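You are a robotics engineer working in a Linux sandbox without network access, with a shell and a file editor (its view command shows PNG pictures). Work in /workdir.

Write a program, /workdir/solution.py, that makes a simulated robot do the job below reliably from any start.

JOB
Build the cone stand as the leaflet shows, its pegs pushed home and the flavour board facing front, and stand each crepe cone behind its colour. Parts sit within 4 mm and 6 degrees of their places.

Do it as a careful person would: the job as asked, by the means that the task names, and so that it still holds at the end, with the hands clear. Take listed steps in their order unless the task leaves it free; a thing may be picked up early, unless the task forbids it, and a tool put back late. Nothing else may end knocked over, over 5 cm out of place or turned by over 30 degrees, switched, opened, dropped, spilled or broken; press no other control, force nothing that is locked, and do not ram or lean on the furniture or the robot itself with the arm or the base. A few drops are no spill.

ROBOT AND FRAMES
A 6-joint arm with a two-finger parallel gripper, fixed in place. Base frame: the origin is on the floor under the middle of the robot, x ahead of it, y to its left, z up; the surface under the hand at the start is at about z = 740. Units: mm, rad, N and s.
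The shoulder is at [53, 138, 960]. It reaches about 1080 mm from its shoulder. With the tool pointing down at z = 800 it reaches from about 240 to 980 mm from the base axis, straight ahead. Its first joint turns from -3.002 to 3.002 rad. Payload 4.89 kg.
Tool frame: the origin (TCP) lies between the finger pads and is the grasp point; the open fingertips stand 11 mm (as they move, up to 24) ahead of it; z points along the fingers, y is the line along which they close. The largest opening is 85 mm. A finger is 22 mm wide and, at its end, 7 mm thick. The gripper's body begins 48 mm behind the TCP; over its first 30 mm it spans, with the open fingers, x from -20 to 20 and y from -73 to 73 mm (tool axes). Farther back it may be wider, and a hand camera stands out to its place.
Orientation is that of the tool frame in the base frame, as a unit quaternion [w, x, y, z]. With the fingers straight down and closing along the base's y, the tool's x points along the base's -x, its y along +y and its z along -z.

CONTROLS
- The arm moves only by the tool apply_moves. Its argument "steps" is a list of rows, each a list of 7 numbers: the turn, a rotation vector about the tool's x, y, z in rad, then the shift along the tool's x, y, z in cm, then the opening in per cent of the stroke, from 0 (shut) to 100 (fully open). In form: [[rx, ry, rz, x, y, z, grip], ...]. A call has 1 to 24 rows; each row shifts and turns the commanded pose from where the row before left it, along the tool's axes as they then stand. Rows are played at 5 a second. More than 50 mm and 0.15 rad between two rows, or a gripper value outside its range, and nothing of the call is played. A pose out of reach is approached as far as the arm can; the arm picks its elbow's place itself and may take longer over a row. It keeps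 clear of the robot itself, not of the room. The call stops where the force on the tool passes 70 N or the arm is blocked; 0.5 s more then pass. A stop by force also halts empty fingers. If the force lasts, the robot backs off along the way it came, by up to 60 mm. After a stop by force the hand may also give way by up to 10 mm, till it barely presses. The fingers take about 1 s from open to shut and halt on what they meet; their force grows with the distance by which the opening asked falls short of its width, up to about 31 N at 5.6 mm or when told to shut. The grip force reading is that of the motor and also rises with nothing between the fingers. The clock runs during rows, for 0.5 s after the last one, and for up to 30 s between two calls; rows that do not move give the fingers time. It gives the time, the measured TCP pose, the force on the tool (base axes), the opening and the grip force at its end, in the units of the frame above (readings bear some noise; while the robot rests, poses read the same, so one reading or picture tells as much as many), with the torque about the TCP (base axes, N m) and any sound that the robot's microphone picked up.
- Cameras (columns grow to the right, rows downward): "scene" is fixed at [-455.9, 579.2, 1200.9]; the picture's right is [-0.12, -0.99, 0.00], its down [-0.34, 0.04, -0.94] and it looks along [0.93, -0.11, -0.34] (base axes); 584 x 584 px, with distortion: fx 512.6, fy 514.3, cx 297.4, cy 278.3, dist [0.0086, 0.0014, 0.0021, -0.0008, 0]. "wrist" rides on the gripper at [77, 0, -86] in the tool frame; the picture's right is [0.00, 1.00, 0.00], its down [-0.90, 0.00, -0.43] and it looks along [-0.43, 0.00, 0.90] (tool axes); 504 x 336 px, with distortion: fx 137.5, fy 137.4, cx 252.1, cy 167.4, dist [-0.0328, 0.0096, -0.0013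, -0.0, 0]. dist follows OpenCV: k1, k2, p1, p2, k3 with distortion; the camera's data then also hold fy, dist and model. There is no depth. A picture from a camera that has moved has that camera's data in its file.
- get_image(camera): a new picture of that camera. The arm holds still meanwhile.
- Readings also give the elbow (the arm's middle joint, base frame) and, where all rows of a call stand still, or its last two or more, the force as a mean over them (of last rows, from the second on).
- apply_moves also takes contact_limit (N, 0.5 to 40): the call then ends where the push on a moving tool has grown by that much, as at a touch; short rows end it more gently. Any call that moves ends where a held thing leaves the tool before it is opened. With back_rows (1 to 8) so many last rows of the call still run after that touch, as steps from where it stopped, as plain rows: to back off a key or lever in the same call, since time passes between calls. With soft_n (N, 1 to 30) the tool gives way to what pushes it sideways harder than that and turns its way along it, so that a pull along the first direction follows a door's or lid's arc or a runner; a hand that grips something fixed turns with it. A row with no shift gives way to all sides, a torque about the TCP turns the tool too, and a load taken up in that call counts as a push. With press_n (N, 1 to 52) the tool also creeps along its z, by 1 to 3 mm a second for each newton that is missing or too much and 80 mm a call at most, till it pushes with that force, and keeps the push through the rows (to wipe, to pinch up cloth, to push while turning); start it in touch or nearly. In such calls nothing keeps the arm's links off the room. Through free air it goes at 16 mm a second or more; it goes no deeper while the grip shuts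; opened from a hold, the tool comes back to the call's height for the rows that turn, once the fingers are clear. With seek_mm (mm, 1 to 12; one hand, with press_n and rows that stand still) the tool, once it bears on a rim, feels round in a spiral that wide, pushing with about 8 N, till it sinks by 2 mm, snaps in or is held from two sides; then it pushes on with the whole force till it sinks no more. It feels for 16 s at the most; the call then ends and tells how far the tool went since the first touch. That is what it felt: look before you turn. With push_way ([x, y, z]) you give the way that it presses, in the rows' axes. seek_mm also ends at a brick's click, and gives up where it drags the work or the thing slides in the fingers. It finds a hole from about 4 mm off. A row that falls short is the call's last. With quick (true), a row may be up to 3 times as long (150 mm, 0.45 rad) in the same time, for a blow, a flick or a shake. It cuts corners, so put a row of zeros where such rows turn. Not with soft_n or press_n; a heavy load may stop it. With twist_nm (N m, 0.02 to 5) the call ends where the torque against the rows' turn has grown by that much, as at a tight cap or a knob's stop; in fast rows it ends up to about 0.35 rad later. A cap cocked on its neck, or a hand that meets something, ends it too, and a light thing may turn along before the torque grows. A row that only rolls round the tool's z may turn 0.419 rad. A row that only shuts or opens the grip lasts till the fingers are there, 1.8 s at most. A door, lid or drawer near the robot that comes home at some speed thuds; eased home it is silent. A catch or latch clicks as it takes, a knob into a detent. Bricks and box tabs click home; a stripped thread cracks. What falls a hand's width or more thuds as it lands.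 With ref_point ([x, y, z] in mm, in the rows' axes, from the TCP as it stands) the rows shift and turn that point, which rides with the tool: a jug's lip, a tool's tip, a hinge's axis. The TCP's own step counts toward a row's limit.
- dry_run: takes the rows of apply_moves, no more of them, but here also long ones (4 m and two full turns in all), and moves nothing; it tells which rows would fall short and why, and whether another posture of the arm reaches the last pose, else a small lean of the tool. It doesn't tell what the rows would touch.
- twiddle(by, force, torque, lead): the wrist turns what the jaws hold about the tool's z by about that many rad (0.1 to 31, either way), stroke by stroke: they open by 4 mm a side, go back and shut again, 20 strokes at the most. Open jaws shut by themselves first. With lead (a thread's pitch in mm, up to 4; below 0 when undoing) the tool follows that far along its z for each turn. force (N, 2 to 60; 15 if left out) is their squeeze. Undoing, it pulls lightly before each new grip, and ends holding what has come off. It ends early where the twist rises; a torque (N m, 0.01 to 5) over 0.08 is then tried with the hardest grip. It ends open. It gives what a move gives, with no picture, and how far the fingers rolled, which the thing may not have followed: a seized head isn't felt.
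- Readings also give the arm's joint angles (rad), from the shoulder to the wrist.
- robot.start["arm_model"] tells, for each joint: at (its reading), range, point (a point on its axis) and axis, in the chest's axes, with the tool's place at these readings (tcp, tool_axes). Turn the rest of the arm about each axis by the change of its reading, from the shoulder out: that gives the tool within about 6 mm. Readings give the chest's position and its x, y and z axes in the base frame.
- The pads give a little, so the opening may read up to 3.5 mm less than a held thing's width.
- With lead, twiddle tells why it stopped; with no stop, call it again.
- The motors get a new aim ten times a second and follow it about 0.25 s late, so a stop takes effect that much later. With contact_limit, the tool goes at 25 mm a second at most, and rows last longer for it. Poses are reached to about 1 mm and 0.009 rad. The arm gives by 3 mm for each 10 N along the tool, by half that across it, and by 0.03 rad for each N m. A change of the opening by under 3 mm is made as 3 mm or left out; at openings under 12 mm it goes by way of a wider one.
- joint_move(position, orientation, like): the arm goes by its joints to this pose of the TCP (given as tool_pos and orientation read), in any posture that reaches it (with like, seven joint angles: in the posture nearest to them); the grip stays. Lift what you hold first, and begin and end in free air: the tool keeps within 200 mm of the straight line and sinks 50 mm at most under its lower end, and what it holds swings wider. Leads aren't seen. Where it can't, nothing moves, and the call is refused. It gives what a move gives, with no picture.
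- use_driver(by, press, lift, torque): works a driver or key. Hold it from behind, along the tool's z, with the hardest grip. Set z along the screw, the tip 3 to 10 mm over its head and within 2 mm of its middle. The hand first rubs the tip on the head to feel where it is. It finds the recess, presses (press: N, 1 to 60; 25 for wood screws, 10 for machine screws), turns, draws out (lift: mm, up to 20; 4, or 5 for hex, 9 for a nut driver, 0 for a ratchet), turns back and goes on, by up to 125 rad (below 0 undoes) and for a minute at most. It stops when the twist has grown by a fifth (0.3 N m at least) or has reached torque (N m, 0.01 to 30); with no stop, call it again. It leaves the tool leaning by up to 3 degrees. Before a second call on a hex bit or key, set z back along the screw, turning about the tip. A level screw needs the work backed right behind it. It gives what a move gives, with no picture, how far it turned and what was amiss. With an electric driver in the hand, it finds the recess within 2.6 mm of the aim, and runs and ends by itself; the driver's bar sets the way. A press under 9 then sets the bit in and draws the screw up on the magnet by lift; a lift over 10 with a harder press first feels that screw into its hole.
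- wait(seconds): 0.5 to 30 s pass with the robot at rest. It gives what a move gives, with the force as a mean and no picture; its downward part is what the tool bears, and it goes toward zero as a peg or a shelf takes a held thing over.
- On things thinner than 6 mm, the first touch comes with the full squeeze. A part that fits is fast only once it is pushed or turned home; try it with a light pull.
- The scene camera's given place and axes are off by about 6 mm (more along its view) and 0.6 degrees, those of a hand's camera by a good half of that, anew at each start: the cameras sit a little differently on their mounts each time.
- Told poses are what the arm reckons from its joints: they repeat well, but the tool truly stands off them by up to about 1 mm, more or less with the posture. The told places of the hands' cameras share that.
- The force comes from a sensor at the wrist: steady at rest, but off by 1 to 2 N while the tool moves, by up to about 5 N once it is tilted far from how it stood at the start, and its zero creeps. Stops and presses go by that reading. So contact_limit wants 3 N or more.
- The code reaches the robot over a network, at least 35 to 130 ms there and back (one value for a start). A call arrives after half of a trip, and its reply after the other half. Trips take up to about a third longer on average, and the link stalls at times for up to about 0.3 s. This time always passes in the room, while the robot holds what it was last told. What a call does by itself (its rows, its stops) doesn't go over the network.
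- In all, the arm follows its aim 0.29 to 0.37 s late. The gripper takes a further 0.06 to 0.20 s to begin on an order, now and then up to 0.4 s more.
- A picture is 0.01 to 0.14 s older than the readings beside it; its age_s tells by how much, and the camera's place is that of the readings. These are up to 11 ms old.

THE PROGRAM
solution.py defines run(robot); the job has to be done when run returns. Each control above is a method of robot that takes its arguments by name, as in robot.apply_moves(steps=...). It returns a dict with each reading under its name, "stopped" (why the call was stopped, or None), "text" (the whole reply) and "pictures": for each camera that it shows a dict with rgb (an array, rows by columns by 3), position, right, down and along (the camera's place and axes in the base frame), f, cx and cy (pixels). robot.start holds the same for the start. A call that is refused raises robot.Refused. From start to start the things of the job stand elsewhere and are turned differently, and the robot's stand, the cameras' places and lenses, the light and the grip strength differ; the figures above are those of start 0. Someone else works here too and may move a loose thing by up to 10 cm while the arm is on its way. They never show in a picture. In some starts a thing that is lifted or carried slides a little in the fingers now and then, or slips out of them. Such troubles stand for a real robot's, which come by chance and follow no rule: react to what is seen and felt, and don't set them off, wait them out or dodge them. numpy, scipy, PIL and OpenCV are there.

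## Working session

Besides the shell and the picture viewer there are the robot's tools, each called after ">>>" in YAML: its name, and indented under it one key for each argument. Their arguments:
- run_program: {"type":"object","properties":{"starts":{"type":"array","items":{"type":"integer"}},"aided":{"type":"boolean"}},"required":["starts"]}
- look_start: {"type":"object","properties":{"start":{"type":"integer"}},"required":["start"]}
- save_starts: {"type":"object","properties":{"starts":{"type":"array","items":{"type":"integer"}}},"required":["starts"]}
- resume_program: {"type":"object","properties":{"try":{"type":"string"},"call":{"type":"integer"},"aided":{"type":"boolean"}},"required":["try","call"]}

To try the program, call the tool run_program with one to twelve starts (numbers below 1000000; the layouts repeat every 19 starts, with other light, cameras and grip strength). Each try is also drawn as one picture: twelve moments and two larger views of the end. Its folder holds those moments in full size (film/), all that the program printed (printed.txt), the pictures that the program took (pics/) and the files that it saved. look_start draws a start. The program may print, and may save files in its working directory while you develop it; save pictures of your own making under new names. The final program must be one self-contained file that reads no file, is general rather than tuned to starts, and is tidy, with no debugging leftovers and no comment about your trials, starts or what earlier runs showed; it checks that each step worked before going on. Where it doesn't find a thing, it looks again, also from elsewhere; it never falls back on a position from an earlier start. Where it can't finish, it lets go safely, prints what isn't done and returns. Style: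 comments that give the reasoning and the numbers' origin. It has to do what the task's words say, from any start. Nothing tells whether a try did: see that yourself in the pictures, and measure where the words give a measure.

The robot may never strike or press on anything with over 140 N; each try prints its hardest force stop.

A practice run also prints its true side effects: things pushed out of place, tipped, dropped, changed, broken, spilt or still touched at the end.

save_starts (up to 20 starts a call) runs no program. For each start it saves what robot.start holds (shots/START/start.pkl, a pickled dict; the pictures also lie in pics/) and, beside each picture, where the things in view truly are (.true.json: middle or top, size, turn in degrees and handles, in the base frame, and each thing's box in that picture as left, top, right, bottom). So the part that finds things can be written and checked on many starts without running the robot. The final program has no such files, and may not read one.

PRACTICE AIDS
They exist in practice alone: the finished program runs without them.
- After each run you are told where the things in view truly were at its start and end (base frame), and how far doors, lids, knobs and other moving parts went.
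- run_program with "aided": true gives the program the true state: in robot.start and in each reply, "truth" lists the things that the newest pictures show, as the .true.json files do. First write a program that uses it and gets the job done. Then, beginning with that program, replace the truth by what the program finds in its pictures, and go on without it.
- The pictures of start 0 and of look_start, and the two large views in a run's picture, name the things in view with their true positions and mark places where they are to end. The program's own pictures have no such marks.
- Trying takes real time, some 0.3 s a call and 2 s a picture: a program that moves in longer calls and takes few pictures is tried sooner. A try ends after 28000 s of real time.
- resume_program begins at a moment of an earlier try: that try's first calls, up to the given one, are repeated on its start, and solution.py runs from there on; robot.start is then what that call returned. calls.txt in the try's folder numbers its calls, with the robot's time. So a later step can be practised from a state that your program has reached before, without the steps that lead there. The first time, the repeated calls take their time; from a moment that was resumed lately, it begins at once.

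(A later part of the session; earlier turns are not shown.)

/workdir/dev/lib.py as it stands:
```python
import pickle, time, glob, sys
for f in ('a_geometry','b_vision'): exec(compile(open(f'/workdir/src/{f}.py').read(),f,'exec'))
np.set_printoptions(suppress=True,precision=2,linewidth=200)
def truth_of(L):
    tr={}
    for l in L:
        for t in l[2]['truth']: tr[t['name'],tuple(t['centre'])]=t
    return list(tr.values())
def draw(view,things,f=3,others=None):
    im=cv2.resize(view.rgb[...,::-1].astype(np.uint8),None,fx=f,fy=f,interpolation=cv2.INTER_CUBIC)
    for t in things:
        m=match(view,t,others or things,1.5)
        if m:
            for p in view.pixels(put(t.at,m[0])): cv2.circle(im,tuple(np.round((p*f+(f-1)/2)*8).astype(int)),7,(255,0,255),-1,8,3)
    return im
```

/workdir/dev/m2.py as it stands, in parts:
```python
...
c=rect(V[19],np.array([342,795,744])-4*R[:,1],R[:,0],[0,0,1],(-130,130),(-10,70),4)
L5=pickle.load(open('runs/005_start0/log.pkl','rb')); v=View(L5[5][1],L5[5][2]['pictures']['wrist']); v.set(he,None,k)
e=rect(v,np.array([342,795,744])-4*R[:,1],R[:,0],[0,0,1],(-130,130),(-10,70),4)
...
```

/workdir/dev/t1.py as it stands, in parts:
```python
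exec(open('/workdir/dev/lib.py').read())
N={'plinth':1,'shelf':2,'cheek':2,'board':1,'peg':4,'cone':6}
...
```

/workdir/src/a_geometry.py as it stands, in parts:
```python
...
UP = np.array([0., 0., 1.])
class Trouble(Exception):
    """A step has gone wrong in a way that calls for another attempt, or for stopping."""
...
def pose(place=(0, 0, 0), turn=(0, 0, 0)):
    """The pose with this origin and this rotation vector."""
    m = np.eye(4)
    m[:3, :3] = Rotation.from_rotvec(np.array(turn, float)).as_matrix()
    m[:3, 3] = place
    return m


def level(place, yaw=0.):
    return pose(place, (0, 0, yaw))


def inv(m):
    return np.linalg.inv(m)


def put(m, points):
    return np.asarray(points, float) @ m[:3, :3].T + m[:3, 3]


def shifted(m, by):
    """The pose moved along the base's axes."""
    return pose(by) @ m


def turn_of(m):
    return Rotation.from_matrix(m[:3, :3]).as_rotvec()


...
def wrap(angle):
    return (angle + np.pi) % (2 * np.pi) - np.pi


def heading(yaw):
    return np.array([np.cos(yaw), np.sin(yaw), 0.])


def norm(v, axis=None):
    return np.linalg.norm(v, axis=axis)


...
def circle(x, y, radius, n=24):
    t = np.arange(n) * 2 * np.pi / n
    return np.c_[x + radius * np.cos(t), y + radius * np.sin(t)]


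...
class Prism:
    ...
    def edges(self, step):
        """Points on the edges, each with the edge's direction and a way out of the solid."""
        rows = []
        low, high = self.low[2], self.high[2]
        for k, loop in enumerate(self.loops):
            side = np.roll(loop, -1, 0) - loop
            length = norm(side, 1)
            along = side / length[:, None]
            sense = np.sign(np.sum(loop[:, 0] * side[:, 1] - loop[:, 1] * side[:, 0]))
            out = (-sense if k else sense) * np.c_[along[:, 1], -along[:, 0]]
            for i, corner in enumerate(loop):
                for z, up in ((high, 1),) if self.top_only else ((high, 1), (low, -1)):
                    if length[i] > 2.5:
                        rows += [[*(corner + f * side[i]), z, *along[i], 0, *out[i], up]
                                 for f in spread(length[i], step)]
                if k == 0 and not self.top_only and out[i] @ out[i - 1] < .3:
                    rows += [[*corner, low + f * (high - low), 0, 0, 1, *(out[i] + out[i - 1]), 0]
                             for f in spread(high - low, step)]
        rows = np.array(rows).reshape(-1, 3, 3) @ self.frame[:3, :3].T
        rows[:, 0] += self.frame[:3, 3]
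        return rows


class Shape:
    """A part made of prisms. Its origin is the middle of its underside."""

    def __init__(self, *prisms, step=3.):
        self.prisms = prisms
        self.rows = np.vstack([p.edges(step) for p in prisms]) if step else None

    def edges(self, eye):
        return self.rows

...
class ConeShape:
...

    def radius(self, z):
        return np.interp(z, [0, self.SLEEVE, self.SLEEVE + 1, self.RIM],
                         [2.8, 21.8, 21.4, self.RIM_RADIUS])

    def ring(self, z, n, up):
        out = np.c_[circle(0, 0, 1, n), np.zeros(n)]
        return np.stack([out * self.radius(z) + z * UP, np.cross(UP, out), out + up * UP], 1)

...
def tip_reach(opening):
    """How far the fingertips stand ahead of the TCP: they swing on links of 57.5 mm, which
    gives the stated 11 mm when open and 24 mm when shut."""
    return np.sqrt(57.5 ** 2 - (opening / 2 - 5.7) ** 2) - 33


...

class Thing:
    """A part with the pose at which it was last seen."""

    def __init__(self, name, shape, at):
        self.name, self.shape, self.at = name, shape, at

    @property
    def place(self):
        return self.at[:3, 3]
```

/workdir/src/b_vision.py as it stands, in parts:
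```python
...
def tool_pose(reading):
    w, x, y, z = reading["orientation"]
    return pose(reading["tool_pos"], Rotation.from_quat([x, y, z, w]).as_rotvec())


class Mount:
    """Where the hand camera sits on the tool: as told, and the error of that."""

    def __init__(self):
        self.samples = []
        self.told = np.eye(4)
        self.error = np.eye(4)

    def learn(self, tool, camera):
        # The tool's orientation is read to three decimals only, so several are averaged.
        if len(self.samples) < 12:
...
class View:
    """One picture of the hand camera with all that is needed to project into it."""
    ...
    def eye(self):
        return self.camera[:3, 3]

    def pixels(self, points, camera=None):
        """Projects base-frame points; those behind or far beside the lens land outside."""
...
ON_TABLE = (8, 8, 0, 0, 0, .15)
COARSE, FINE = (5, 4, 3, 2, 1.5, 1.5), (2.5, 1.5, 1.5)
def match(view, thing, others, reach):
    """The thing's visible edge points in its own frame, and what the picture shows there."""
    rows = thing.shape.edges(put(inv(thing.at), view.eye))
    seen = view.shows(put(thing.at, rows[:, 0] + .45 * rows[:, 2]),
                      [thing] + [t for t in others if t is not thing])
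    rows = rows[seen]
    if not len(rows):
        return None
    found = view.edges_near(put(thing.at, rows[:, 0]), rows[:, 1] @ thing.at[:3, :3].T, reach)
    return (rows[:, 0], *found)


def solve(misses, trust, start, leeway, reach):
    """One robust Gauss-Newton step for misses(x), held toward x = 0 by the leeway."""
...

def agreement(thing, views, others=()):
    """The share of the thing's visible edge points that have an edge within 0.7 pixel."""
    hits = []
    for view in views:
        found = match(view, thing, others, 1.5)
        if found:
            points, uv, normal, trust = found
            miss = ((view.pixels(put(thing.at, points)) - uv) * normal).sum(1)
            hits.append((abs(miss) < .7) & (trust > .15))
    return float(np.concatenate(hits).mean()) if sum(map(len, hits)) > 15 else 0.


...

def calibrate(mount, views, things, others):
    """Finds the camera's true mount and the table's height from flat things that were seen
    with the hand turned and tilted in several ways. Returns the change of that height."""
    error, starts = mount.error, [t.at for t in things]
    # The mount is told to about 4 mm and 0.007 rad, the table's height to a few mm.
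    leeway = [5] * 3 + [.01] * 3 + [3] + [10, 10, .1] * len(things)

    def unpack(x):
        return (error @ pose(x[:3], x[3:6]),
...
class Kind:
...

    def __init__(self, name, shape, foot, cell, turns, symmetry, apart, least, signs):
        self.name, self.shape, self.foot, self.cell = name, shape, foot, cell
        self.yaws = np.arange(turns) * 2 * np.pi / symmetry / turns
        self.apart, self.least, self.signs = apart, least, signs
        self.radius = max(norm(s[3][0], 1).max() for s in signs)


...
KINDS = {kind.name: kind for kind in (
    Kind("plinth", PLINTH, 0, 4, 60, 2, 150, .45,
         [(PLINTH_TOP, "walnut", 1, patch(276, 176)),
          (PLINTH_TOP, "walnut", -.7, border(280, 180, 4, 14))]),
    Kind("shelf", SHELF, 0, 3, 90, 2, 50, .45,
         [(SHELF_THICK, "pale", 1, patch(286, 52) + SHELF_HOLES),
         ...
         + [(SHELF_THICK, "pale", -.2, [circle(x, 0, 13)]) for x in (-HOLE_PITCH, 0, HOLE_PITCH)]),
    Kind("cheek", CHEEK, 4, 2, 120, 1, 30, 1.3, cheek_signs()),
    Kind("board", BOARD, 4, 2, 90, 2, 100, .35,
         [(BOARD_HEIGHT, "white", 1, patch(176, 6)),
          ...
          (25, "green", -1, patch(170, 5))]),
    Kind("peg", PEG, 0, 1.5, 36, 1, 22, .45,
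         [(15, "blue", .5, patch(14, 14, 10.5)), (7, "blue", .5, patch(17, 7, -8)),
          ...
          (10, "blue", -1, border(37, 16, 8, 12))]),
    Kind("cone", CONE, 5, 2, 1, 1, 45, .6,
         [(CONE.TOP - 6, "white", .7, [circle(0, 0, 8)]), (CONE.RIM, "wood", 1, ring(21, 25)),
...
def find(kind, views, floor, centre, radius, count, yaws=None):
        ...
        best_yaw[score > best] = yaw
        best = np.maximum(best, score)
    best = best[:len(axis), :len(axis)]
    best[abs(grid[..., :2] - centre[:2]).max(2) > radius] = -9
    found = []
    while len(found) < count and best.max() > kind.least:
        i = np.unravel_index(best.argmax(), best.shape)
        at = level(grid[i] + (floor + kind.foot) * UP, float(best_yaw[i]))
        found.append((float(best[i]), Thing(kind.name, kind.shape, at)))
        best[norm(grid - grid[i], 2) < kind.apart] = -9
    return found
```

View /workdir/start0/pics/000_scene.png

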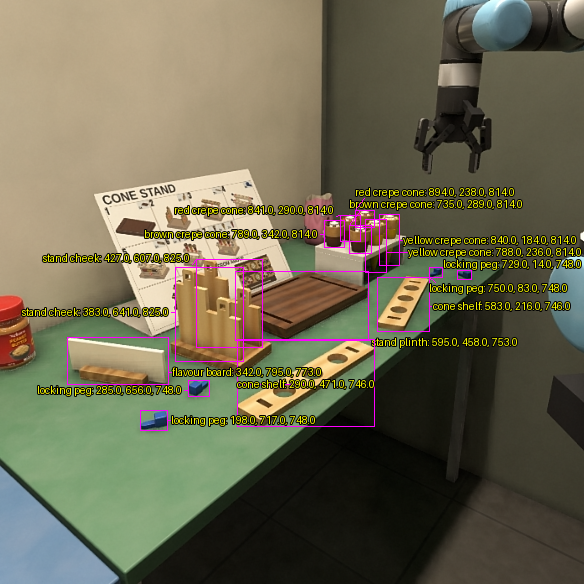

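```bash
cd /workdir && ls v shots/1 shots/1/pics runs/006_start1 runs/006_start1/pics && python3 -c "
import json,glob
f=glob.glob('shots/1/pics/*scene*.true.json')[0]
d=json.load(open(f))
print(type(d))
for t in (d if isinstance(d,list) else d['things']): print(t)
"; cat dev/rect.py
```

```text
runs/006_start1:
calls.txt
film
film.png
log.pkl
pics
printed.txt
solution.py

runs/006_start1/pics:
000_scene.json
000_scene.png
000_wrist.json
000_wrist.png
002_wrist.json
002_wrist.png
005_wrist.json
005_wrist.png
007_wrist.json
007_wrist.png
009_wrist.json
009_wrist.png
012_wrist.json
012_wrist.png
014_wrist.json
014_wrist.png
017_wrist.json
017_wrist.png
018_scene.json
018_scene.png
020_wrist.json
020_wrist.png
023_wrist.json
023_wrist.png
025_wrist.json
025_wrist.png

shots/1:
pics
start.pkl

shots/1/pics:
000_scene.json
000_scene.png
000_scene.true.json
000_wrist.json
000_wrist.png
000_wrist.true.json

v:
a.png
b.png
ba.pkl
c.png
<class 'dict'>
{'name': 'stand plinth', 'centre': [620.0, 494.0, 753.0], 'size': [280.0, 180.0, 26.0], 'yaw': -45.0, 'tilt': 0, 'foot_top_z': [740.0, 766.0], 'box': [251, 241, 361, 312]}
{'name': 'stand cheek', 'centre': [433.0, 675.0, 825.0], 'size': [9.0, 140.0, 162.0], 'yaw': -23.0, 'tilt': 0, 'foot_top_z': [744.0, 906.0], 'box': [173, 238, 256, 323]}
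{'name': 'stand cheek', 'centre': [485.0, 653.0, 825.0], 'size': [9.0, 140.0, 162.0], 'yaw': -23.0, 'tilt': 0, 'foot_top_z': [744.0, 906.0], 'box': [189, 227, 264, 309]}
{'name': 'cone shelf', 'centre': [423.0, 494.0, 746.0], 'size': [290.0, 56.0, 12.0], 'yaw': -45.0, 'tilt': 0, 'foot_top_z': [740.0, 752.0], 'box': [259, 283, 366, 361]}
{'name': 'locking peg', 'centre': [132.0, 659.0, 748.0], 'size': [37.0, 16.0, 17.0], 'yaw': -83.0, 'tilt': 0, 'foot_top_z': [740.0, 757.0], 'box': [232, 425, 262, 447]}
{'name': 'locking peg', 'centre': [743.0, 111.0, 748.0], 'size': [37.0, 16.0, 17.0], 'yaw': -173.0, 'tilt': 0, 'foot_top_z': [740.0, 757.0], 'box': [428, 239, 439, 247]}
{'name': 'red crepe cone', 'centre': [878.0, 322.0, 814.0], 'size': [51.0, 51.0, 139.0], 'yaw': -39.0, 'tilt': 0, 'foot_top_z': [745.0, 884.0], 'box': [329, 180, 349, 207]}
{'name': 'yellow crepe cone', 'centre': [888.0, 216.0, 814.0], 'size': [51.0, 51.0, 139.0], 'yaw': -39.0, 'tilt': 0, 'foot_top_z': [745.0, 884.0], 'box': [367, 178, 387, 229]}
{'name': 'brown crepe cone', 'centre': [773.0, 309.0, 814.0], 'size': [51.0, 51.0, 139.0], 'yaw': -39.0, 'tilt': 0, 'foot_top_z': [745.0, 884.0], 'box': [346, 190, 368, 219]}
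{'name': 'cone shelf', 'centre': [623.0, 252.0, 746.0], 'size': [290.0, 56.0, 12.0], 'yaw': -37.0, 'tilt': 0, 'foot_top_z': [740.0, 752.0], 'box': [368, 241, 424, 294]}
{'name': 'locking peg', 'centre': [223.0, 615.0, 748.0], 'size': [37.0, 16.0, 17.0], 'yaw': 111.0, 'tilt': 0, 'foot_top_z': [740.0, 757.0], 'box': [256, 383, 281, 401]}
{'name': 'locking peg', 'centre': [835.0, 142.0, 748.0], 'size': [37.0, 16.0, 17.0], 'yaw': -174.0, 'tilt': 0, 'foot_top_z': [740.0, 757.0], 'box': [403, 228, 413, 236]}
{'name': 'red crepe cone', 'centre': [936.0, 275.0, 814.0], 'size': [51.0, 51.0, 139.0], 'yaw': -39.0, 'tilt': 0, 'foot_top_z': [745.0, 884.0], 'box': [340, 174, 359, 193]}
{'name': 'yellow crepe cone', 'centre': [831.0, 263.0, 814.0], 'size': [51.0, 51.0, 139.0], 'yaw': -39.0, 'tilt': 0, 'foot_top_z': [745.0, 884.0], 'box': [357, 184, 378, 236]}
{'name': 'brown crepe cone', 'centre': [821.0, 368.0, 814.0], 'size': [51.0, 51.0, 139.0], 'yaw': -39.0, 'tilt': 0, 'foot_top_z': [745.0, 884.0], 'box': [317, 187, 338, 215]}
{'name': 'flavour board', 'centre': [382.0, 827.0, 773.0], 'size': [180.0, 8.0, 58.0], 'yaw': 23.0, 'tilt': 0, 'foot_top_z': [744.0, 802.0], 'box': [102, 299, 148, 379]}
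from base import *
def rect(c,o,ex,ey,xr,yr,s=4,grid=10):
    xs=np.arange(xr[0],xr[1],1/s); ys=np.arange(yr[1],yr[0],-1/s)
    X,Y=np.meshgrid(xs,ys); P=np.array(o)+X[...,None]*np.array(ex)+Y[...,None]*np.array(ey)
    uv=c.project(P).astype(np.float32)
    im=cv2.remap(np.ascontiguousarray(c.rgb[...,::-1]),uv[...,0],uv[...,1],cv2.INTER_CUBIC)
    if grid:
        for x in np.arange(np.ceil(xr[0]/grid)*grid,xr[1],grid):
            for y in np.arange(np.ceil(yr[0]/grid)*grid,yr[1],grid):
                cv2.circle(im,(int(round((x-xr[0])*s)),int(round((yr[1]-y)*s))),2 if (x%50 or y%50) else 4,(255,0,255),-1)
    return im
```

```bash
cd /workdir && python3 - <<'E'
import pickle,cv2,numpy as np
for r in ('003_start0','005_start0'):
    L=pickle.load(open(f'runs/{r}/log.pkl','rb'))
    print(r,[(i,l[0]) for i,l in enumerate(L)])
E
ls -la runs/002_start1 runs/002_start1/pics pics; cat runs/006_start1/calls.txt | head -20
```

```text
003_start0 [(0, 'top'), (1, 'leaf'), (2, 'leaf'), (3, 'leaf'), (4, 'leaf'), (5, 'leaf'), (6, 'leaf'), (7, 'leaf'), (8, 'leaf'), (9, 'leaf'), (10, 'plinth'), (11, 'plinth'), (12, 'plinth'), (13, 'cones'), (14, 'cones'), (15, 'peg'), (16, 'shelf'), (17, 'cheek'), (18, 'cheek'), (19, 'board'), (20, 'peg'), (21, 'peg')]
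005_start0 [(0, 'plinth'), (1, 'plinth'), (2, 'plinth'), (3, 'plinth'), (4, 'plinth'), (5, 'cheek'), (6, 'cheek'), (7, 'cheek'), (8, 'cheek'), (9, 'cheek'), (10, 'cheek'), (11, 'shelf'), (12, 'shelf'), (13, 'shelf'), (14, 'peg'), (15, 'peg'), (16, 'peg'), (17, 'grip'), (18, 'gripw'), (19, 'grip'), (20, 'gripw'), (21, 'grip'), (22, 'gripw'), (23, 'grip'), (24, 'gripw'), (25, 'grip'), (26, 'gripw'), (27, 'grip'), (28, 'gripw'), (29, 'grip'), (30, 'grip')]
pics:
total 8
drwxr-xr-x 2 agent agent 4096 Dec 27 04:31 .
drwxr-xr-x 9 agent agent 4096 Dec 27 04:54 ..

runs/002_start1:
total 12
drwxr-xr-x  3 agent agent 4096 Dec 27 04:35 .
drwxr-xr-x 16 agent agent 4096 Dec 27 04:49 ..
drwxr-xr-x  2 agent agent 4096 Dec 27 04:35 pics

runs/002_start1/pics:
total 644
drwxr-xr-x 2 agent agent   4096 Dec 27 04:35 .
drwxr-xr-x 3 agent agent   4096 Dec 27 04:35 ..
-rw-r--r-- 1 agent agent    275 Jan  1  1970 000_scene.json
-rw-r--r-- 1 agent agent 395171 Jan  1  1970 000_scene.png
-rw-r--r-- 1 agent agent    267 Jan  1  1970 000_wrist.json
-rw-r--r-- 1 agent agent 244562 Jan  1  1970 000_wrist.png
1 3.5 s apply_moves
2 3.6 s get_image
3 5.9 s apply_moves
4 6.0 s get_image
5 8.0 s apply_moves
6 8.1 s get_image
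7 10.4 s apply_moves
8 10.5 s get_image
9 12.2 s apply_moves
10 12.3 s get_image
11 15.2 s apply_moves
12 15.2 s get_image
13 17.7 s apply_moves
14 17.8 s get_image
15 17.8 s get_image
16 21.6 s apply_moves
17 21.6 s get_image
18 25.5 s apply_moves
19 25.6 s get_image
20 29.5 s apply_moves
```

```bash
cd /workdir && python3 - <<'E'
import pickle,cv2,numpy as np
L=pickle.load(open('runs/003_start0/log.pkl','rb'))
ims=[L[i][2]['pictures']['wrist']['rgb'][...,::-1] for i in (2,5,13,15,17,19)]
im=np.vstack([np.hstack(ims[:3]),np.hstack(ims[3:])])
cv2.imwrite('v/a.png',im)
E
```

```text
(no output)
```

View /workdir/v/a.png

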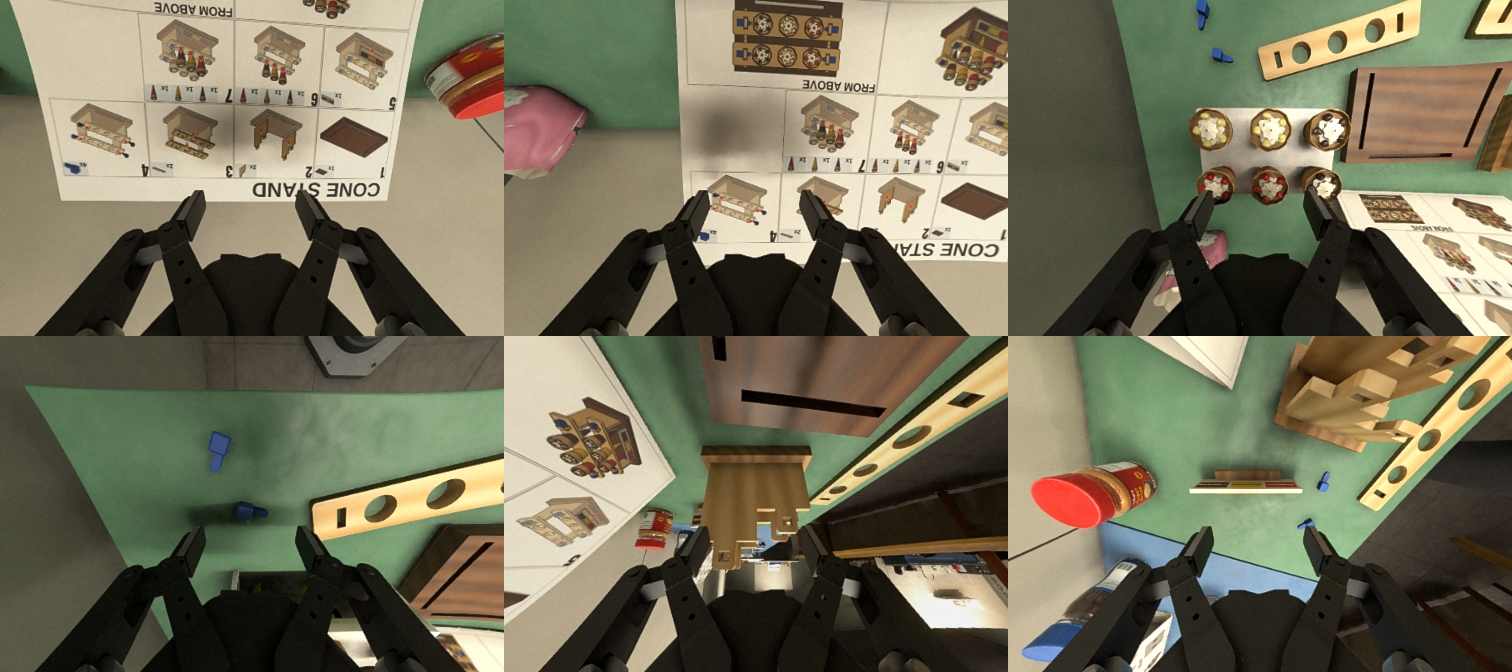

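```bash
cd /workdir && python3 - <<'E'
import pickle,numpy as np,json,glob
s=pickle.load(open('shots/1/start.pkl','rb'))
print([k for k in s]); print(s['arm_model']); 
for k in s:
    if 'chest' in k or 'joint' in k: print(k,s[k])
for i in range(19):
    s=pickle.load(open(f'shots/{i}/start.pkl','rb'))
    T={}
    for f in glob.glob(f'shots/{i}/pics/*.true.json'):
        for t in json.load(open(f))['things']: T[t['name'],tuple(t['centre'])]=t
    mx=lambda n:max([np.hypot(*t['centre'][:2]) for t in T.values() if n in t['name']] or [0])
    print(i,s['chest position'],s['tool_pos'],np.round(s['joint angles'],2),*[f'{n} {mx(n):.0f}' for n in('cone','board','peg','cheek','plinth')])
E
```

```text
['stopped', 'text', 'time_s', 'tool_pos', 'orientation', 'contact_force', 'torque', 'width', 'gripper_force', 'joint angles', 'elbow', 'chest position', 'chest axes', 'pictures', 'arm_model']
{'at': [0.82519, 0.00977, 0.0, 1.76366, 1.77378, 1.57132, 0.82449], 'range': [[-2.96706, 2.96706], [-1.65806, 1.95477], [0.0, 0.0], [0.03491, 2.86234], [-1.15192, 4.76475], [-2.96706, 2.96706], [-3.05433, 3.05433]], 'point': [[60.0, 0.0, 0.0], [-41.4, 93.6, 0.0], [-41.4, 93.6, 0.0], [57.7, 7.8, 425.0], [318.2, 289.9, 346.1], [224.8, 376.0, 346.1], [292.8, 449.5, 246.1]], 'axis': [[0.0, 0.0, 1.0], [-0.7347, 0.6784, 0.0], [0.0, 0.0, 0.0], [-0.7347, 0.6784, 0.0], [0.7347, -0.6784, 0.0], [-0.6784, -0.7347, -0.0004], [0.0006, 0.0, -1.0]], 'slides': [False, False, False, False, False, False, False], 'tcp': [292.8, 449.5, 104.1], 'tool_axes': [[-1.0, -0.0007, -0.0006], [-0.0007, 1.0, 0.0], [0.0006, 0.0, -1.0]]}
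joint angles [0.826, 0.01, 0.0, 1.765, 1.773, 1.571, 0.824]
chest position [-0.1, -0.1, 959.9]
chest axes [[1.0, 0.0002, 0.0], [-0.0002, 1.0, 0.0], [0.0, 0.0, 1.0]]
0 [-0.2, 0.0, 960.1] [537.4, 159.4, 1047.5] [0.05 0.01 0.   1.8  1.82 1.57 0.05] cone 925 board 865 peg 755 cheek 747 plinth 751
1 [-0.1, -0.1, 959.9] [292.7, 449.6, 1064.1] [0.83 0.01 0.   1.76 1.77 1.57 0.82] cone 976 board 911 peg 847 cheek 813 plinth 793
2 [-0.0, 0.1, 960.1] [397.8, 328.2, 1088.0] [ 0.48 -0.09  0.    1.79  1.7   1.57  0.48] cone 950 board 965 peg 853 cheek 762 plinth 777
3 [-0.1, -0.0, 959.9] [125.2, 476.2, 1100.6] [ 1.15 -0.07  0.    1.74  1.68  1.57  1.15] cone 878 board 782 peg 687 cheek 650 plinth 635
4 [0.1, -0.0, 960.1] [380.4, 398.3, 1099.3] [0.63 0.01 0.   1.67 1.68 1.57 0.63] cone 864 board 721 peg 649 cheek 678 plinth 664
5 [0.1, 0.2, 960.0] [382.6, 358.4, 1046.6] [ 0.56 -0.04  0.    1.86  1.82  1.57  0.56] cone 899 board 870 peg 766 cheek 768 plinth 742
6 [0.2, -0.1, 960.1] [397.6, 323.5, 1102.6] [ 0.47 -0.1   0.    1.77  1.67  1.57  0.47] cone 821 board 805 peg 652 cheek 645 plinth 644
7 [0.0, -0.0, 960.1] [572.8, 37.6, 1065.6] [-0.19  0.03  0.    1.74  1.77  1.57 -0.19] cone 897 board 692 peg 826 cheek 634 plinth 688
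8 [0.2, 0.1, 960.2] [228.5, 529.4, 1087.9] [1.02 0.12 0.   1.58 1.7  1.57 1.02] cone 772 board 762 peg 691 cheek 675 plinth 648
9 [0.0, -0.2, 959.9] [272.5, 410.2, 1000.6] [ 0.8  -0.06  0.    2.    1.94  1.57  0.8 ] cone 830 board 807 peg 761 cheek 787 plinth 693
10 [-0.0, -0.2, 960.1] [523.0, 259.1, 1098.7] [0.26 0.06 0.   1.63 1.68 1.57 0.26] cone 969 board 896 peg 861 cheek 845 plinth 817
11 [-0.1, 0.1, 960.0] [556.7, 217.1, 1095.3] [0.16 0.08 0.   1.61 1.69 1.57 0.16] cone 897 board 902 peg 902 cheek 836 plinth 816
12 [0.1, -0.1, 960.0] [578.2, 261.4, 1084.5] [0.23 0.18 0.   1.52 1.7  1.57 0.24] cone 1009 board 878 peg 851 cheek 799 plinth 801
13 [-0.0, 0.0, 960.0] [542.6, 139.7, 1032.5] [0.01 0.02 0.   1.84 1.86 1.57 0.01] cone 854 board 686 peg 740 cheek 699 plinth 671
14 [0.0, 0.0, 959.9] [522.8, -95.1, 1054.8] [-0.49 -0.07  0.    1.86  1.79  1.57 -0.49] cone 858 board 704 peg 758 cheek 693 plinth 651
15 [0.1, 0.1, 960.1] [559.9, 22.1, 1044.6] [-0.23  0.01  0.    1.82  1.82  1.57 -0.22] cone 801 board 847 peg 694 cheek 699 plinth 653
16 [0.1, -0.0, 960.1] [228.5, 560.2, 1082.5] [1.05 0.19 0.   1.52 1.71 1.57 1.05] cone 985 board 860 peg 778 cheek 808 plinth 814
17 [0.0, 0.1, 959.9] [134.3, 495.9, 1042.5] [1.15 0.01 0.   1.82 1.83 1.57 1.15] cone 985 board 906 peg 807 cheek 896 plinth 828
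18 [-0.3, 0.1, 960.0] [337.5, 447.6, 1032.8] [0.76 0.08 0.   1.77 1.85 1.57 0.76] cone 890 board 854 peg 737 cheek 696 plinth 703
```

```bash
cd /workdir && python3 - <<'E'
import pickle,cv2,numpy as np
exec(open('dev/lib.py').read())
L=pickle.load(open('runs/005_start0/log.pkl','rb'))
out=[]
for i in (17,29):
    r=L[i][1]; p=L[i][2]['pictures']['scene']; T=tool_pose(r)
    class M: error=np.eye(4); learn=lambda *a:0
    v=View(p,r,M()); im=cv2.resize(p['rgb'][...,::-1],None,fx=1,fy=1)
    im=np.clip((im/255.)**.6*255,0,255).astype(np.uint8)
    for x in range(-100,101,20):
        for z in range(-160,21,20):
            P=[x,0,z] if i==29 else [0,x,z]
            cv2.circle(im,tuple(np.round(v.pixels(put(T,[P]))[0]).astype(int)),1,(255,0,255),-1)
    print(v.pixels(put(T,[[0,0,0],[100,0,0],[77,0,-86]])), put(inv(T),v.eye))
    out.append(im)
cv2.imwrite('v/a.png',np.hstack(out))
E
```

```text
[[294.49 329.49]
 [296.18 270.42]
 [295.5  155.32]] [-258.92    3.67 -124.74]
[[294.49 329.49]
 [474.07 328.85]
 [447.07 172.66]] [   2.47  259.16 -124.28]
```

View /workdir/v/a.png

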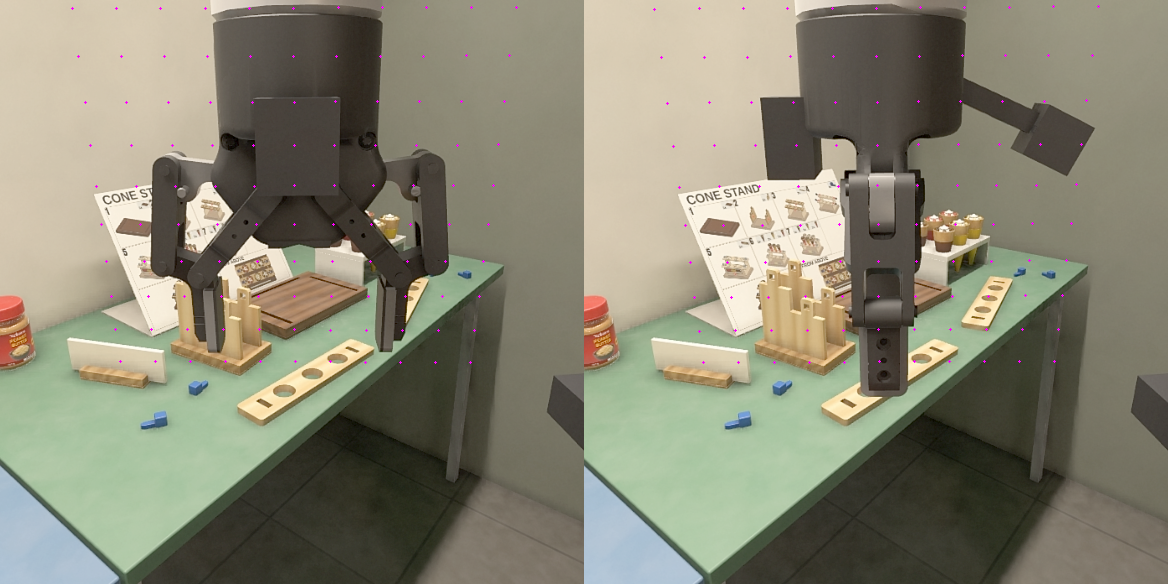

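```bash
cd /workdir && python3 - <<'E'
import re
s=open('src/a_geometry.py').read()
s=s.replace('''        rows[:, 0] += self.frame[:3, 3]
        return rows

''','''        rows[:, 0] += self.frame[:3, 3]
        return rows

    def face(self):
        """Points 4 mm apart on the upper end face."""
        cells = np.argwhere(self.raster[::4 * self.CELLS, ::4 * self.CELLS])[:, ::-1]
        return put(self.frame, np.c_[4 * cells + self.low[:2], np.full(len(cells), self.high[2])])

''')
s=s.replace('''        self.rows = np.vstack([p.edges(step) for p in prisms]) if step else None
''','''        if step:
            self.rows = np.vstack([p.edges(step) for p in prisms])
            self.skin = np.vstack([self.rows[:, 0]] + [p.face() for p in prisms])
''')
s=s.replace('''    def radius(self, z):
        return np.interp''','''    def __init__(self):
        self.skin = np.vstack([self.ring(z, 36, 0)[:, 0] for z in np.arange(self.RIM, 0, -8)]
                              + [np.c_[circle(0, 0, r), np.full(24, z)]
                                 for r, z in ((19, self.RIM + 6), (8, self.TOP))])

    def radius(self, z):
        return np.interp''')
s=s[:s.index('class Thing:')]+'''def hand_gap(points, opening):
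    """The least distance of points, given in the tool's frame, from the hand. The hand is a
    set of boxes: x from, x to, |y| from, |y| to, z from, z to."""
    half, tip = opening / 2, tip_reach(opening)
    boxes = np.array([(-11, 11, half, half + 8, tip - 6, tip),  # fingertip
                      (-11.5, 11.5, half, half + 14, tip - 38, tip - 6),  # finger
                      (-18, 18, half, half + 32, tip - 55, tip - 38),  # its links
                      (-18, 18, 0, min(half + 45, 73), tip - 70, tip - 55),
                      (-20, 20, 0, 73, -103, tip - 70),
                      (-40, 40, 0, 40, -250, -103),  # body
                      (-58, -20, 0, 20, -122, -80),  # box on its back
                      (40, 104, 0, 16, -130, -84)])  # camera
    at = np.c_[points[:, 0], abs(points[:, 1]), points[:, 2]][:, None]
    beyond = np.maximum(boxes[:, ::2] - at, at - boxes[:, 1::2])
    return (norm(beyond.clip(0), 2) + beyond.max(2).clip(None, 0)).min(initial=99)


class Thing:
    """A part with the pose at which it was last seen, and how deep it stands in a holder."""

    def __init__(self, name, shape, at, sunk=0.):
        self.name, self.shape, self.at, self.sunk = name, shape, at, sunk
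        self.colour = None

    @property
    def place(self):
        return self.at[:3, 3]

    def copy(self, at=None):
        return Thing(self.name, self.shape, self.at if at is None else at, self.sunk)
'''
open('src/a_geometry.py','w').write(s)

s=open('src/b_vision.py').read()
s=s.replace('''        self.error = np.eye(4)

    def learn''','''        self.error = np.eye(4)
        self.green = (-.3, -.3, 4.5)  # the table's colour, till a picture has shown it

    def learn''')
s=s.replace('''    rows = thing.shape.edges(put(inv(thing.at), view.eye))
''','''    rows = thing.shape.edges(put(inv(thing.at), view.eye))
    rows = rows[rows[:, 0, 2] >= thing.sunk - .01]
''')
a=s.index('def agreement'); b=s.index('def calibrate')
s=s[:a]+'''def agreement(group, views, others=()):
    """The share of the things' visible edge points that have an edge within 0.7 pixel."""
    hits = []
    for view, thing in itertools.product(views, group):
        found = match(view, thing, [*group, *others], 1.5)
        if found:
            points, uv, normal, trust = found
            miss = ((view.pixels(put(thing.at, points)) - uv) * normal).sum(1)
            hits.append((abs(miss) < .7) & (trust > .15))
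    return float(np.concatenate(hits).mean()) if sum(map(len, hits)) > 15 else 0.


def fit(group, views, others=(), leeway=ON_TABLE, reaches=COARSE, frame=None):
    """Moves a group of things as one till their edges lie on the pictures', and returns the
    agreement. The leeway counts along the frame's axes, by default the first thing's."""
    frame = group[0].at if frame is None else frame
    seats = [inv(frame) @ thing.at for thing in group]
    x = np.zeros(6)
    for reach in reaches:
        found = [(view, seat, match(view, thing, [*group, *others], reach))
                 for view in views for thing, seat in zip(group, seats)]
        found = [(view, put(seat, f[0]), *f[1:]) for view, seat, f in found if f]
        if not found:
            return 0.

        def misses(x):
            at = frame @ pose(x[:3], x[3:])
            return np.concatenate([((view.pixels(put(at, points)) - uv) * normal).sum(1)
                                   for view, points, uv, normal, _ in found])

        x = solve(misses, np.concatenate([f[4] for f in found]), x, leeway, reach)
        for thing, seat in zip(group, seats):
            thing.at = frame @ pose(x[:3], x[3:]) @ seat
    return agreement(group, views, others)


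'''+s[b:]
s=s.replace("def __init__(self, name, shape, foot, cell, turns, symmetry, apart, least, signs):\n        self.name, self.shape, self.foot, self.cell = name, shape, foot, cell",
"def __init__(self, name, shape, foot, sunk, cell, turns, symmetry, apart, least, signs):\n        self.name, self.shape, self.foot, self.sunk, self.cell = name, shape, foot, sunk, cell")
for a,b in (('PLINTH, 0, 4,','PLINTH, 0, 0, 4,'),('SHELF, 0, 3,','SHELF, 0, 0, 3,'),('CHEEK, 4, 2,','CHEEK, 4, 17, 2,'),('BOARD, 4, 2,','BOARD, 4, 17, 2,'),('PEG, 0, 1.5,','PEG, 0, 0, 1.5,'),('CONE, 5, 2,','CONE, 5, 70, 2,')):
    assert a in s; s=s.replace(a,b)
s=s.replace("Thing(kind.name, kind.shape, at)","Thing(kind.name, kind.shape, at, kind.sunk)")
open('src/b_vision.py','w').write(s)
E
cat > src/c_arm.py <<'E'


# -------------------------------------------------------------------------------------- arm

DOWN = pose(turn=(0, np.pi, 0))


def down(place, yaw, tilt=0.):
    """The tool pointing down, with the camera on the side opposite to the heading yaw. A tilt
    about the closing line swings the fingers toward that heading."""
    return level(place, yaw) @ DOWN @ pose(turn=(0, -tilt, 0))


class Arm:
    """Moves the tool to poses of the base frame, and takes the hand camera's pictures."""
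    ROLL_LIMIT = 3.02  # the last joint turns 3.054 rad either way
    BEND = .3  # rad that the elbow keeps from straight, where the arm gets slow and soft

    def __init__(self, robot):
        self.robot, self.mount = robot, Mount()
        self.reading = robot.start
        self.aim = self.at
        self.opening = 85.
        model = robot.start["arm_model"]
        points, axes = np.array(model["point"]), np.array(model["axis"])

        def between(a, b, axis):
            return norm(np.cross(b - a, axis))

        self.root = points[0] + robot.start["chest position"]
        self.offset = (points[5] - points[0]) @ axes[1]
        self.span = np.cos(self.BEND / 2) * (between(points[1], points[3], axes[1])
                                             + between(points[3], points[4], axes[1]))
        self.wrist = abs((points[6] - points[5]) @ axes[5])
        self.hand = between(points[5], np.array(model["tcp"]), axes[5])

    @property
    def at(self):
        return tool_pose(self.reading)

    @property
    def width(self):
        return self.reading["width"]

    @property
    def force(self):
        return np.array(self.reading["contact_force"])

    def posture(self, tool):
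        """For a tool pose: the first joint's angle, the last one's, and the reach to spare."""
        centre = tool[:3, 3] - self.hand * tool[:3, 2] - self.root
        swing = np.arctan2(centre[1], centre[0]) - np.arcsin(self.offset / norm(centre[:2]))
        side = heading(swing + np.pi / 2)
        out = np.cross(tool[:3, 2], side)
        out /= norm(out)
        roll = np.arctan2(out @ tool[:3, 1], -out @ tool[:3, 0])
        return swing, roll, self.span - norm(centre - self.offset * side - self.wrist * out)

    def can_reach(self, tool):
        _, roll, spare = self.posture(tool)
        return spare > 0 and abs(roll) < self.ROLL_LIMIT

    def pulled_in(self, tool):
        """The pose, drawn toward the robot as far as is needed to reach it."""
        inward = (self.root - tool[:3, 3]) * (1, 1, 0)
        while self.posture(tool)[2] < 0:
            tool = shifted(tool, 3 * inward / norm(inward))
        return tool

    def split(self, tool):
        """The tool's heading, counted the way the last joint can go, and its tilt."""
        lean = Rotation.align_vectors(tool[:3, 2], -UP)[0].as_matrix()
        upright = lean.T @ tool[:3, :3]
        swing, roll, _ = self.posture(tool)
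        yaw = swing - roll + wrap(np.arctan2(-upright[1, 0], -upright[0, 0]) - swing + roll)
        return yaw, Rotation.from_matrix(upright.T @ tool[:3, :3]).as_rotvec()

    def rows(self, goal, step):
        """Rows for a straight way to the goal. Long ways start and end at half speed."""
        (yaw, tilt), (end_yaw, end_tilt) = self.split(self.aim), self.split(goal)
        way = goal[:3, 3] - self.aim[:3, 3]
        n = int(max(norm(way) / step, np.hypot(end_yaw - yaw, norm(end_tilt - tilt)) / .13)) + 1
        shares = np.r_[.5, np.ones(n - 1), .5] if step > 20 else np.ones(n)
        rows, last = [], self.aim
        for f in np.cumsum(shares) / n:
            at = (down(self.aim[:3, 3] + f * way, yaw + f * (end_yaw - yaw))
                  @ pose(turn=tilt + f * (end_tilt - tilt)))
            change = inv(last) @ at
            rows.append([*turn_of(change), *change[:3, 3] / 10])
            last = at
        return rows

    def play(self, rows, **options):
        grip = float(np.clip(self.opening / .85, 0, 100))
        for i in range(0, len(rows), 24):
            steps = [[*map(float, row), grip] for row in rows[i:i + 24]]
            self.reading = self.robot.apply_moves(steps=steps, **options)
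            if self.reading["stopped"]:
                return False
        return True

    def go(self, goal, step=40., rest=0, **options):
        """Moves straight to the goal, step mm a row. Tells whether it got there unstopped."""
        there = self.play(self.rows(goal, step) + [np.zeros(6)] * rest, **options)
        miss = inv(goal) @ self.at
        if not there or norm(miss[:3, 3]) > 8 or norm(turn_of(miss)) > .04:
            self.aim = self.at  # after a stop the robot goes on from where it stands
            return False
        # Rows are relative, so the reckoned aim is drawn toward the readings lest it drift;
        # only by a part, as a single reading may lie 0.5 mm or 0.0045 rad off the aim.
        free = norm(miss[:3, 3]) < 1.5 or not options
        self.aim = goal @ pose(.3 * free * miss[:3, 3], .3 * free * turn_of(miss))
        return True

    def move(self, goal, **options):
        if not self.go(goal, **options):
            raise Trouble(f"a move was cut short ({self.reading['stopped']})")

    def grip(self, opening):
        self.opening = opening
        self.play([np.zeros(6)])
        return self.width

    def look(self):
        picture = self.robot.get_image(camera="wrist")["pictures"]["wrist"]
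        return View(picture, self.reading, self.mount)
E
cat > dev/lib.py <<'E'
import pickle, time, glob, sys
for f in sorted(glob.glob('/workdir/src/*.py')): exec(compile(open(f).read(),f,'exec'))
np.set_printoptions(suppress=True,precision=2,linewidth=200)
def truth_of(L):
    tr={}
    for l in L:
        for t in l[2]['truth']: tr[t['name'],tuple(t['centre'])]=t
    return list(tr.values())
def draw(view,things,f=3,others=None,gamma=1):
    im=cv2.resize((255*(view.rgb[...,::-1]/255)**gamma).astype(np.uint8),None,fx=f,fy=f,interpolation=cv2.INTER_CUBIC)
    for t in things:
        m=match(view,t,others or things,1.5)
        if m:
            for p in view.pixels(put(t.at,m[0])): cv2.circle(im,tuple(np.round((p*f+(f-1)/2)*8).astype(int)),7,(255,0,255),-1,8,3)
    return im
E
python3 - <<'E'
exec(open('/workdir/dev/lib.py').read())
class R: start=pickle.load(open('/workdir/shots/1/start.pkl','rb'))
a=Arm(R); print(a.root,a.offset,a.span,a.wrist,a.hand)
L=pickle.load(open('/workdir/runs/005_start0/log.pkl','rb'))
for l in L[:17:2]:
    T=tool_pose(l[1]); q=l[1]['joint angles']; print(np.array(a.posture(T)),np.array([q[0],q[6],a.span-817*np.cos(q[3]/2)]), np.abs(down(T[:3,3],a.split(T)[0])@pose(turn=a.split(T)[1])-T).max().round(6))
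print(down((0,0,0),0,.3))
E
```

```text
[ 59.9  -0.1 959.9] 133.99983999999998 807.8530735188647 100.09165 242.04136061028913
[ 0.56 -0.22 40.84] [ 0.56 -0.22 40.81] 0.0
[  0.59  -1.76 182.22] [  0.59  -1.76 182.45] 0.0
[  0.49   2.76 220.32] [  0.49   2.76 220.75] 0.0
[  0.96  -1.52 149.42] [  0.96  -1.52 149.87] 0.0
[  1.18   1.95 120.52] [  1.19   1.95 120.68] 0.0
[  0.56  -2.04 186.91] [  0.56  -2.04 187.47] 0.0
[  0.74   1.59 409.22] [  0.74   1.59 409.87] 0.0
[  1.28  -1.22 156.92] [  1.28  -1.22 157.21] 0.0
[  1.11   1.75 213.43] [  1.11   1.75 214.26] 0.0
[[-0.96  0.    0.3   0.  ]
 [ 0.    1.    0.    0.  ]
 [-0.3   0.   -0.96  0.  ]
 [ 0.    0.    0.    1.  ]]
```

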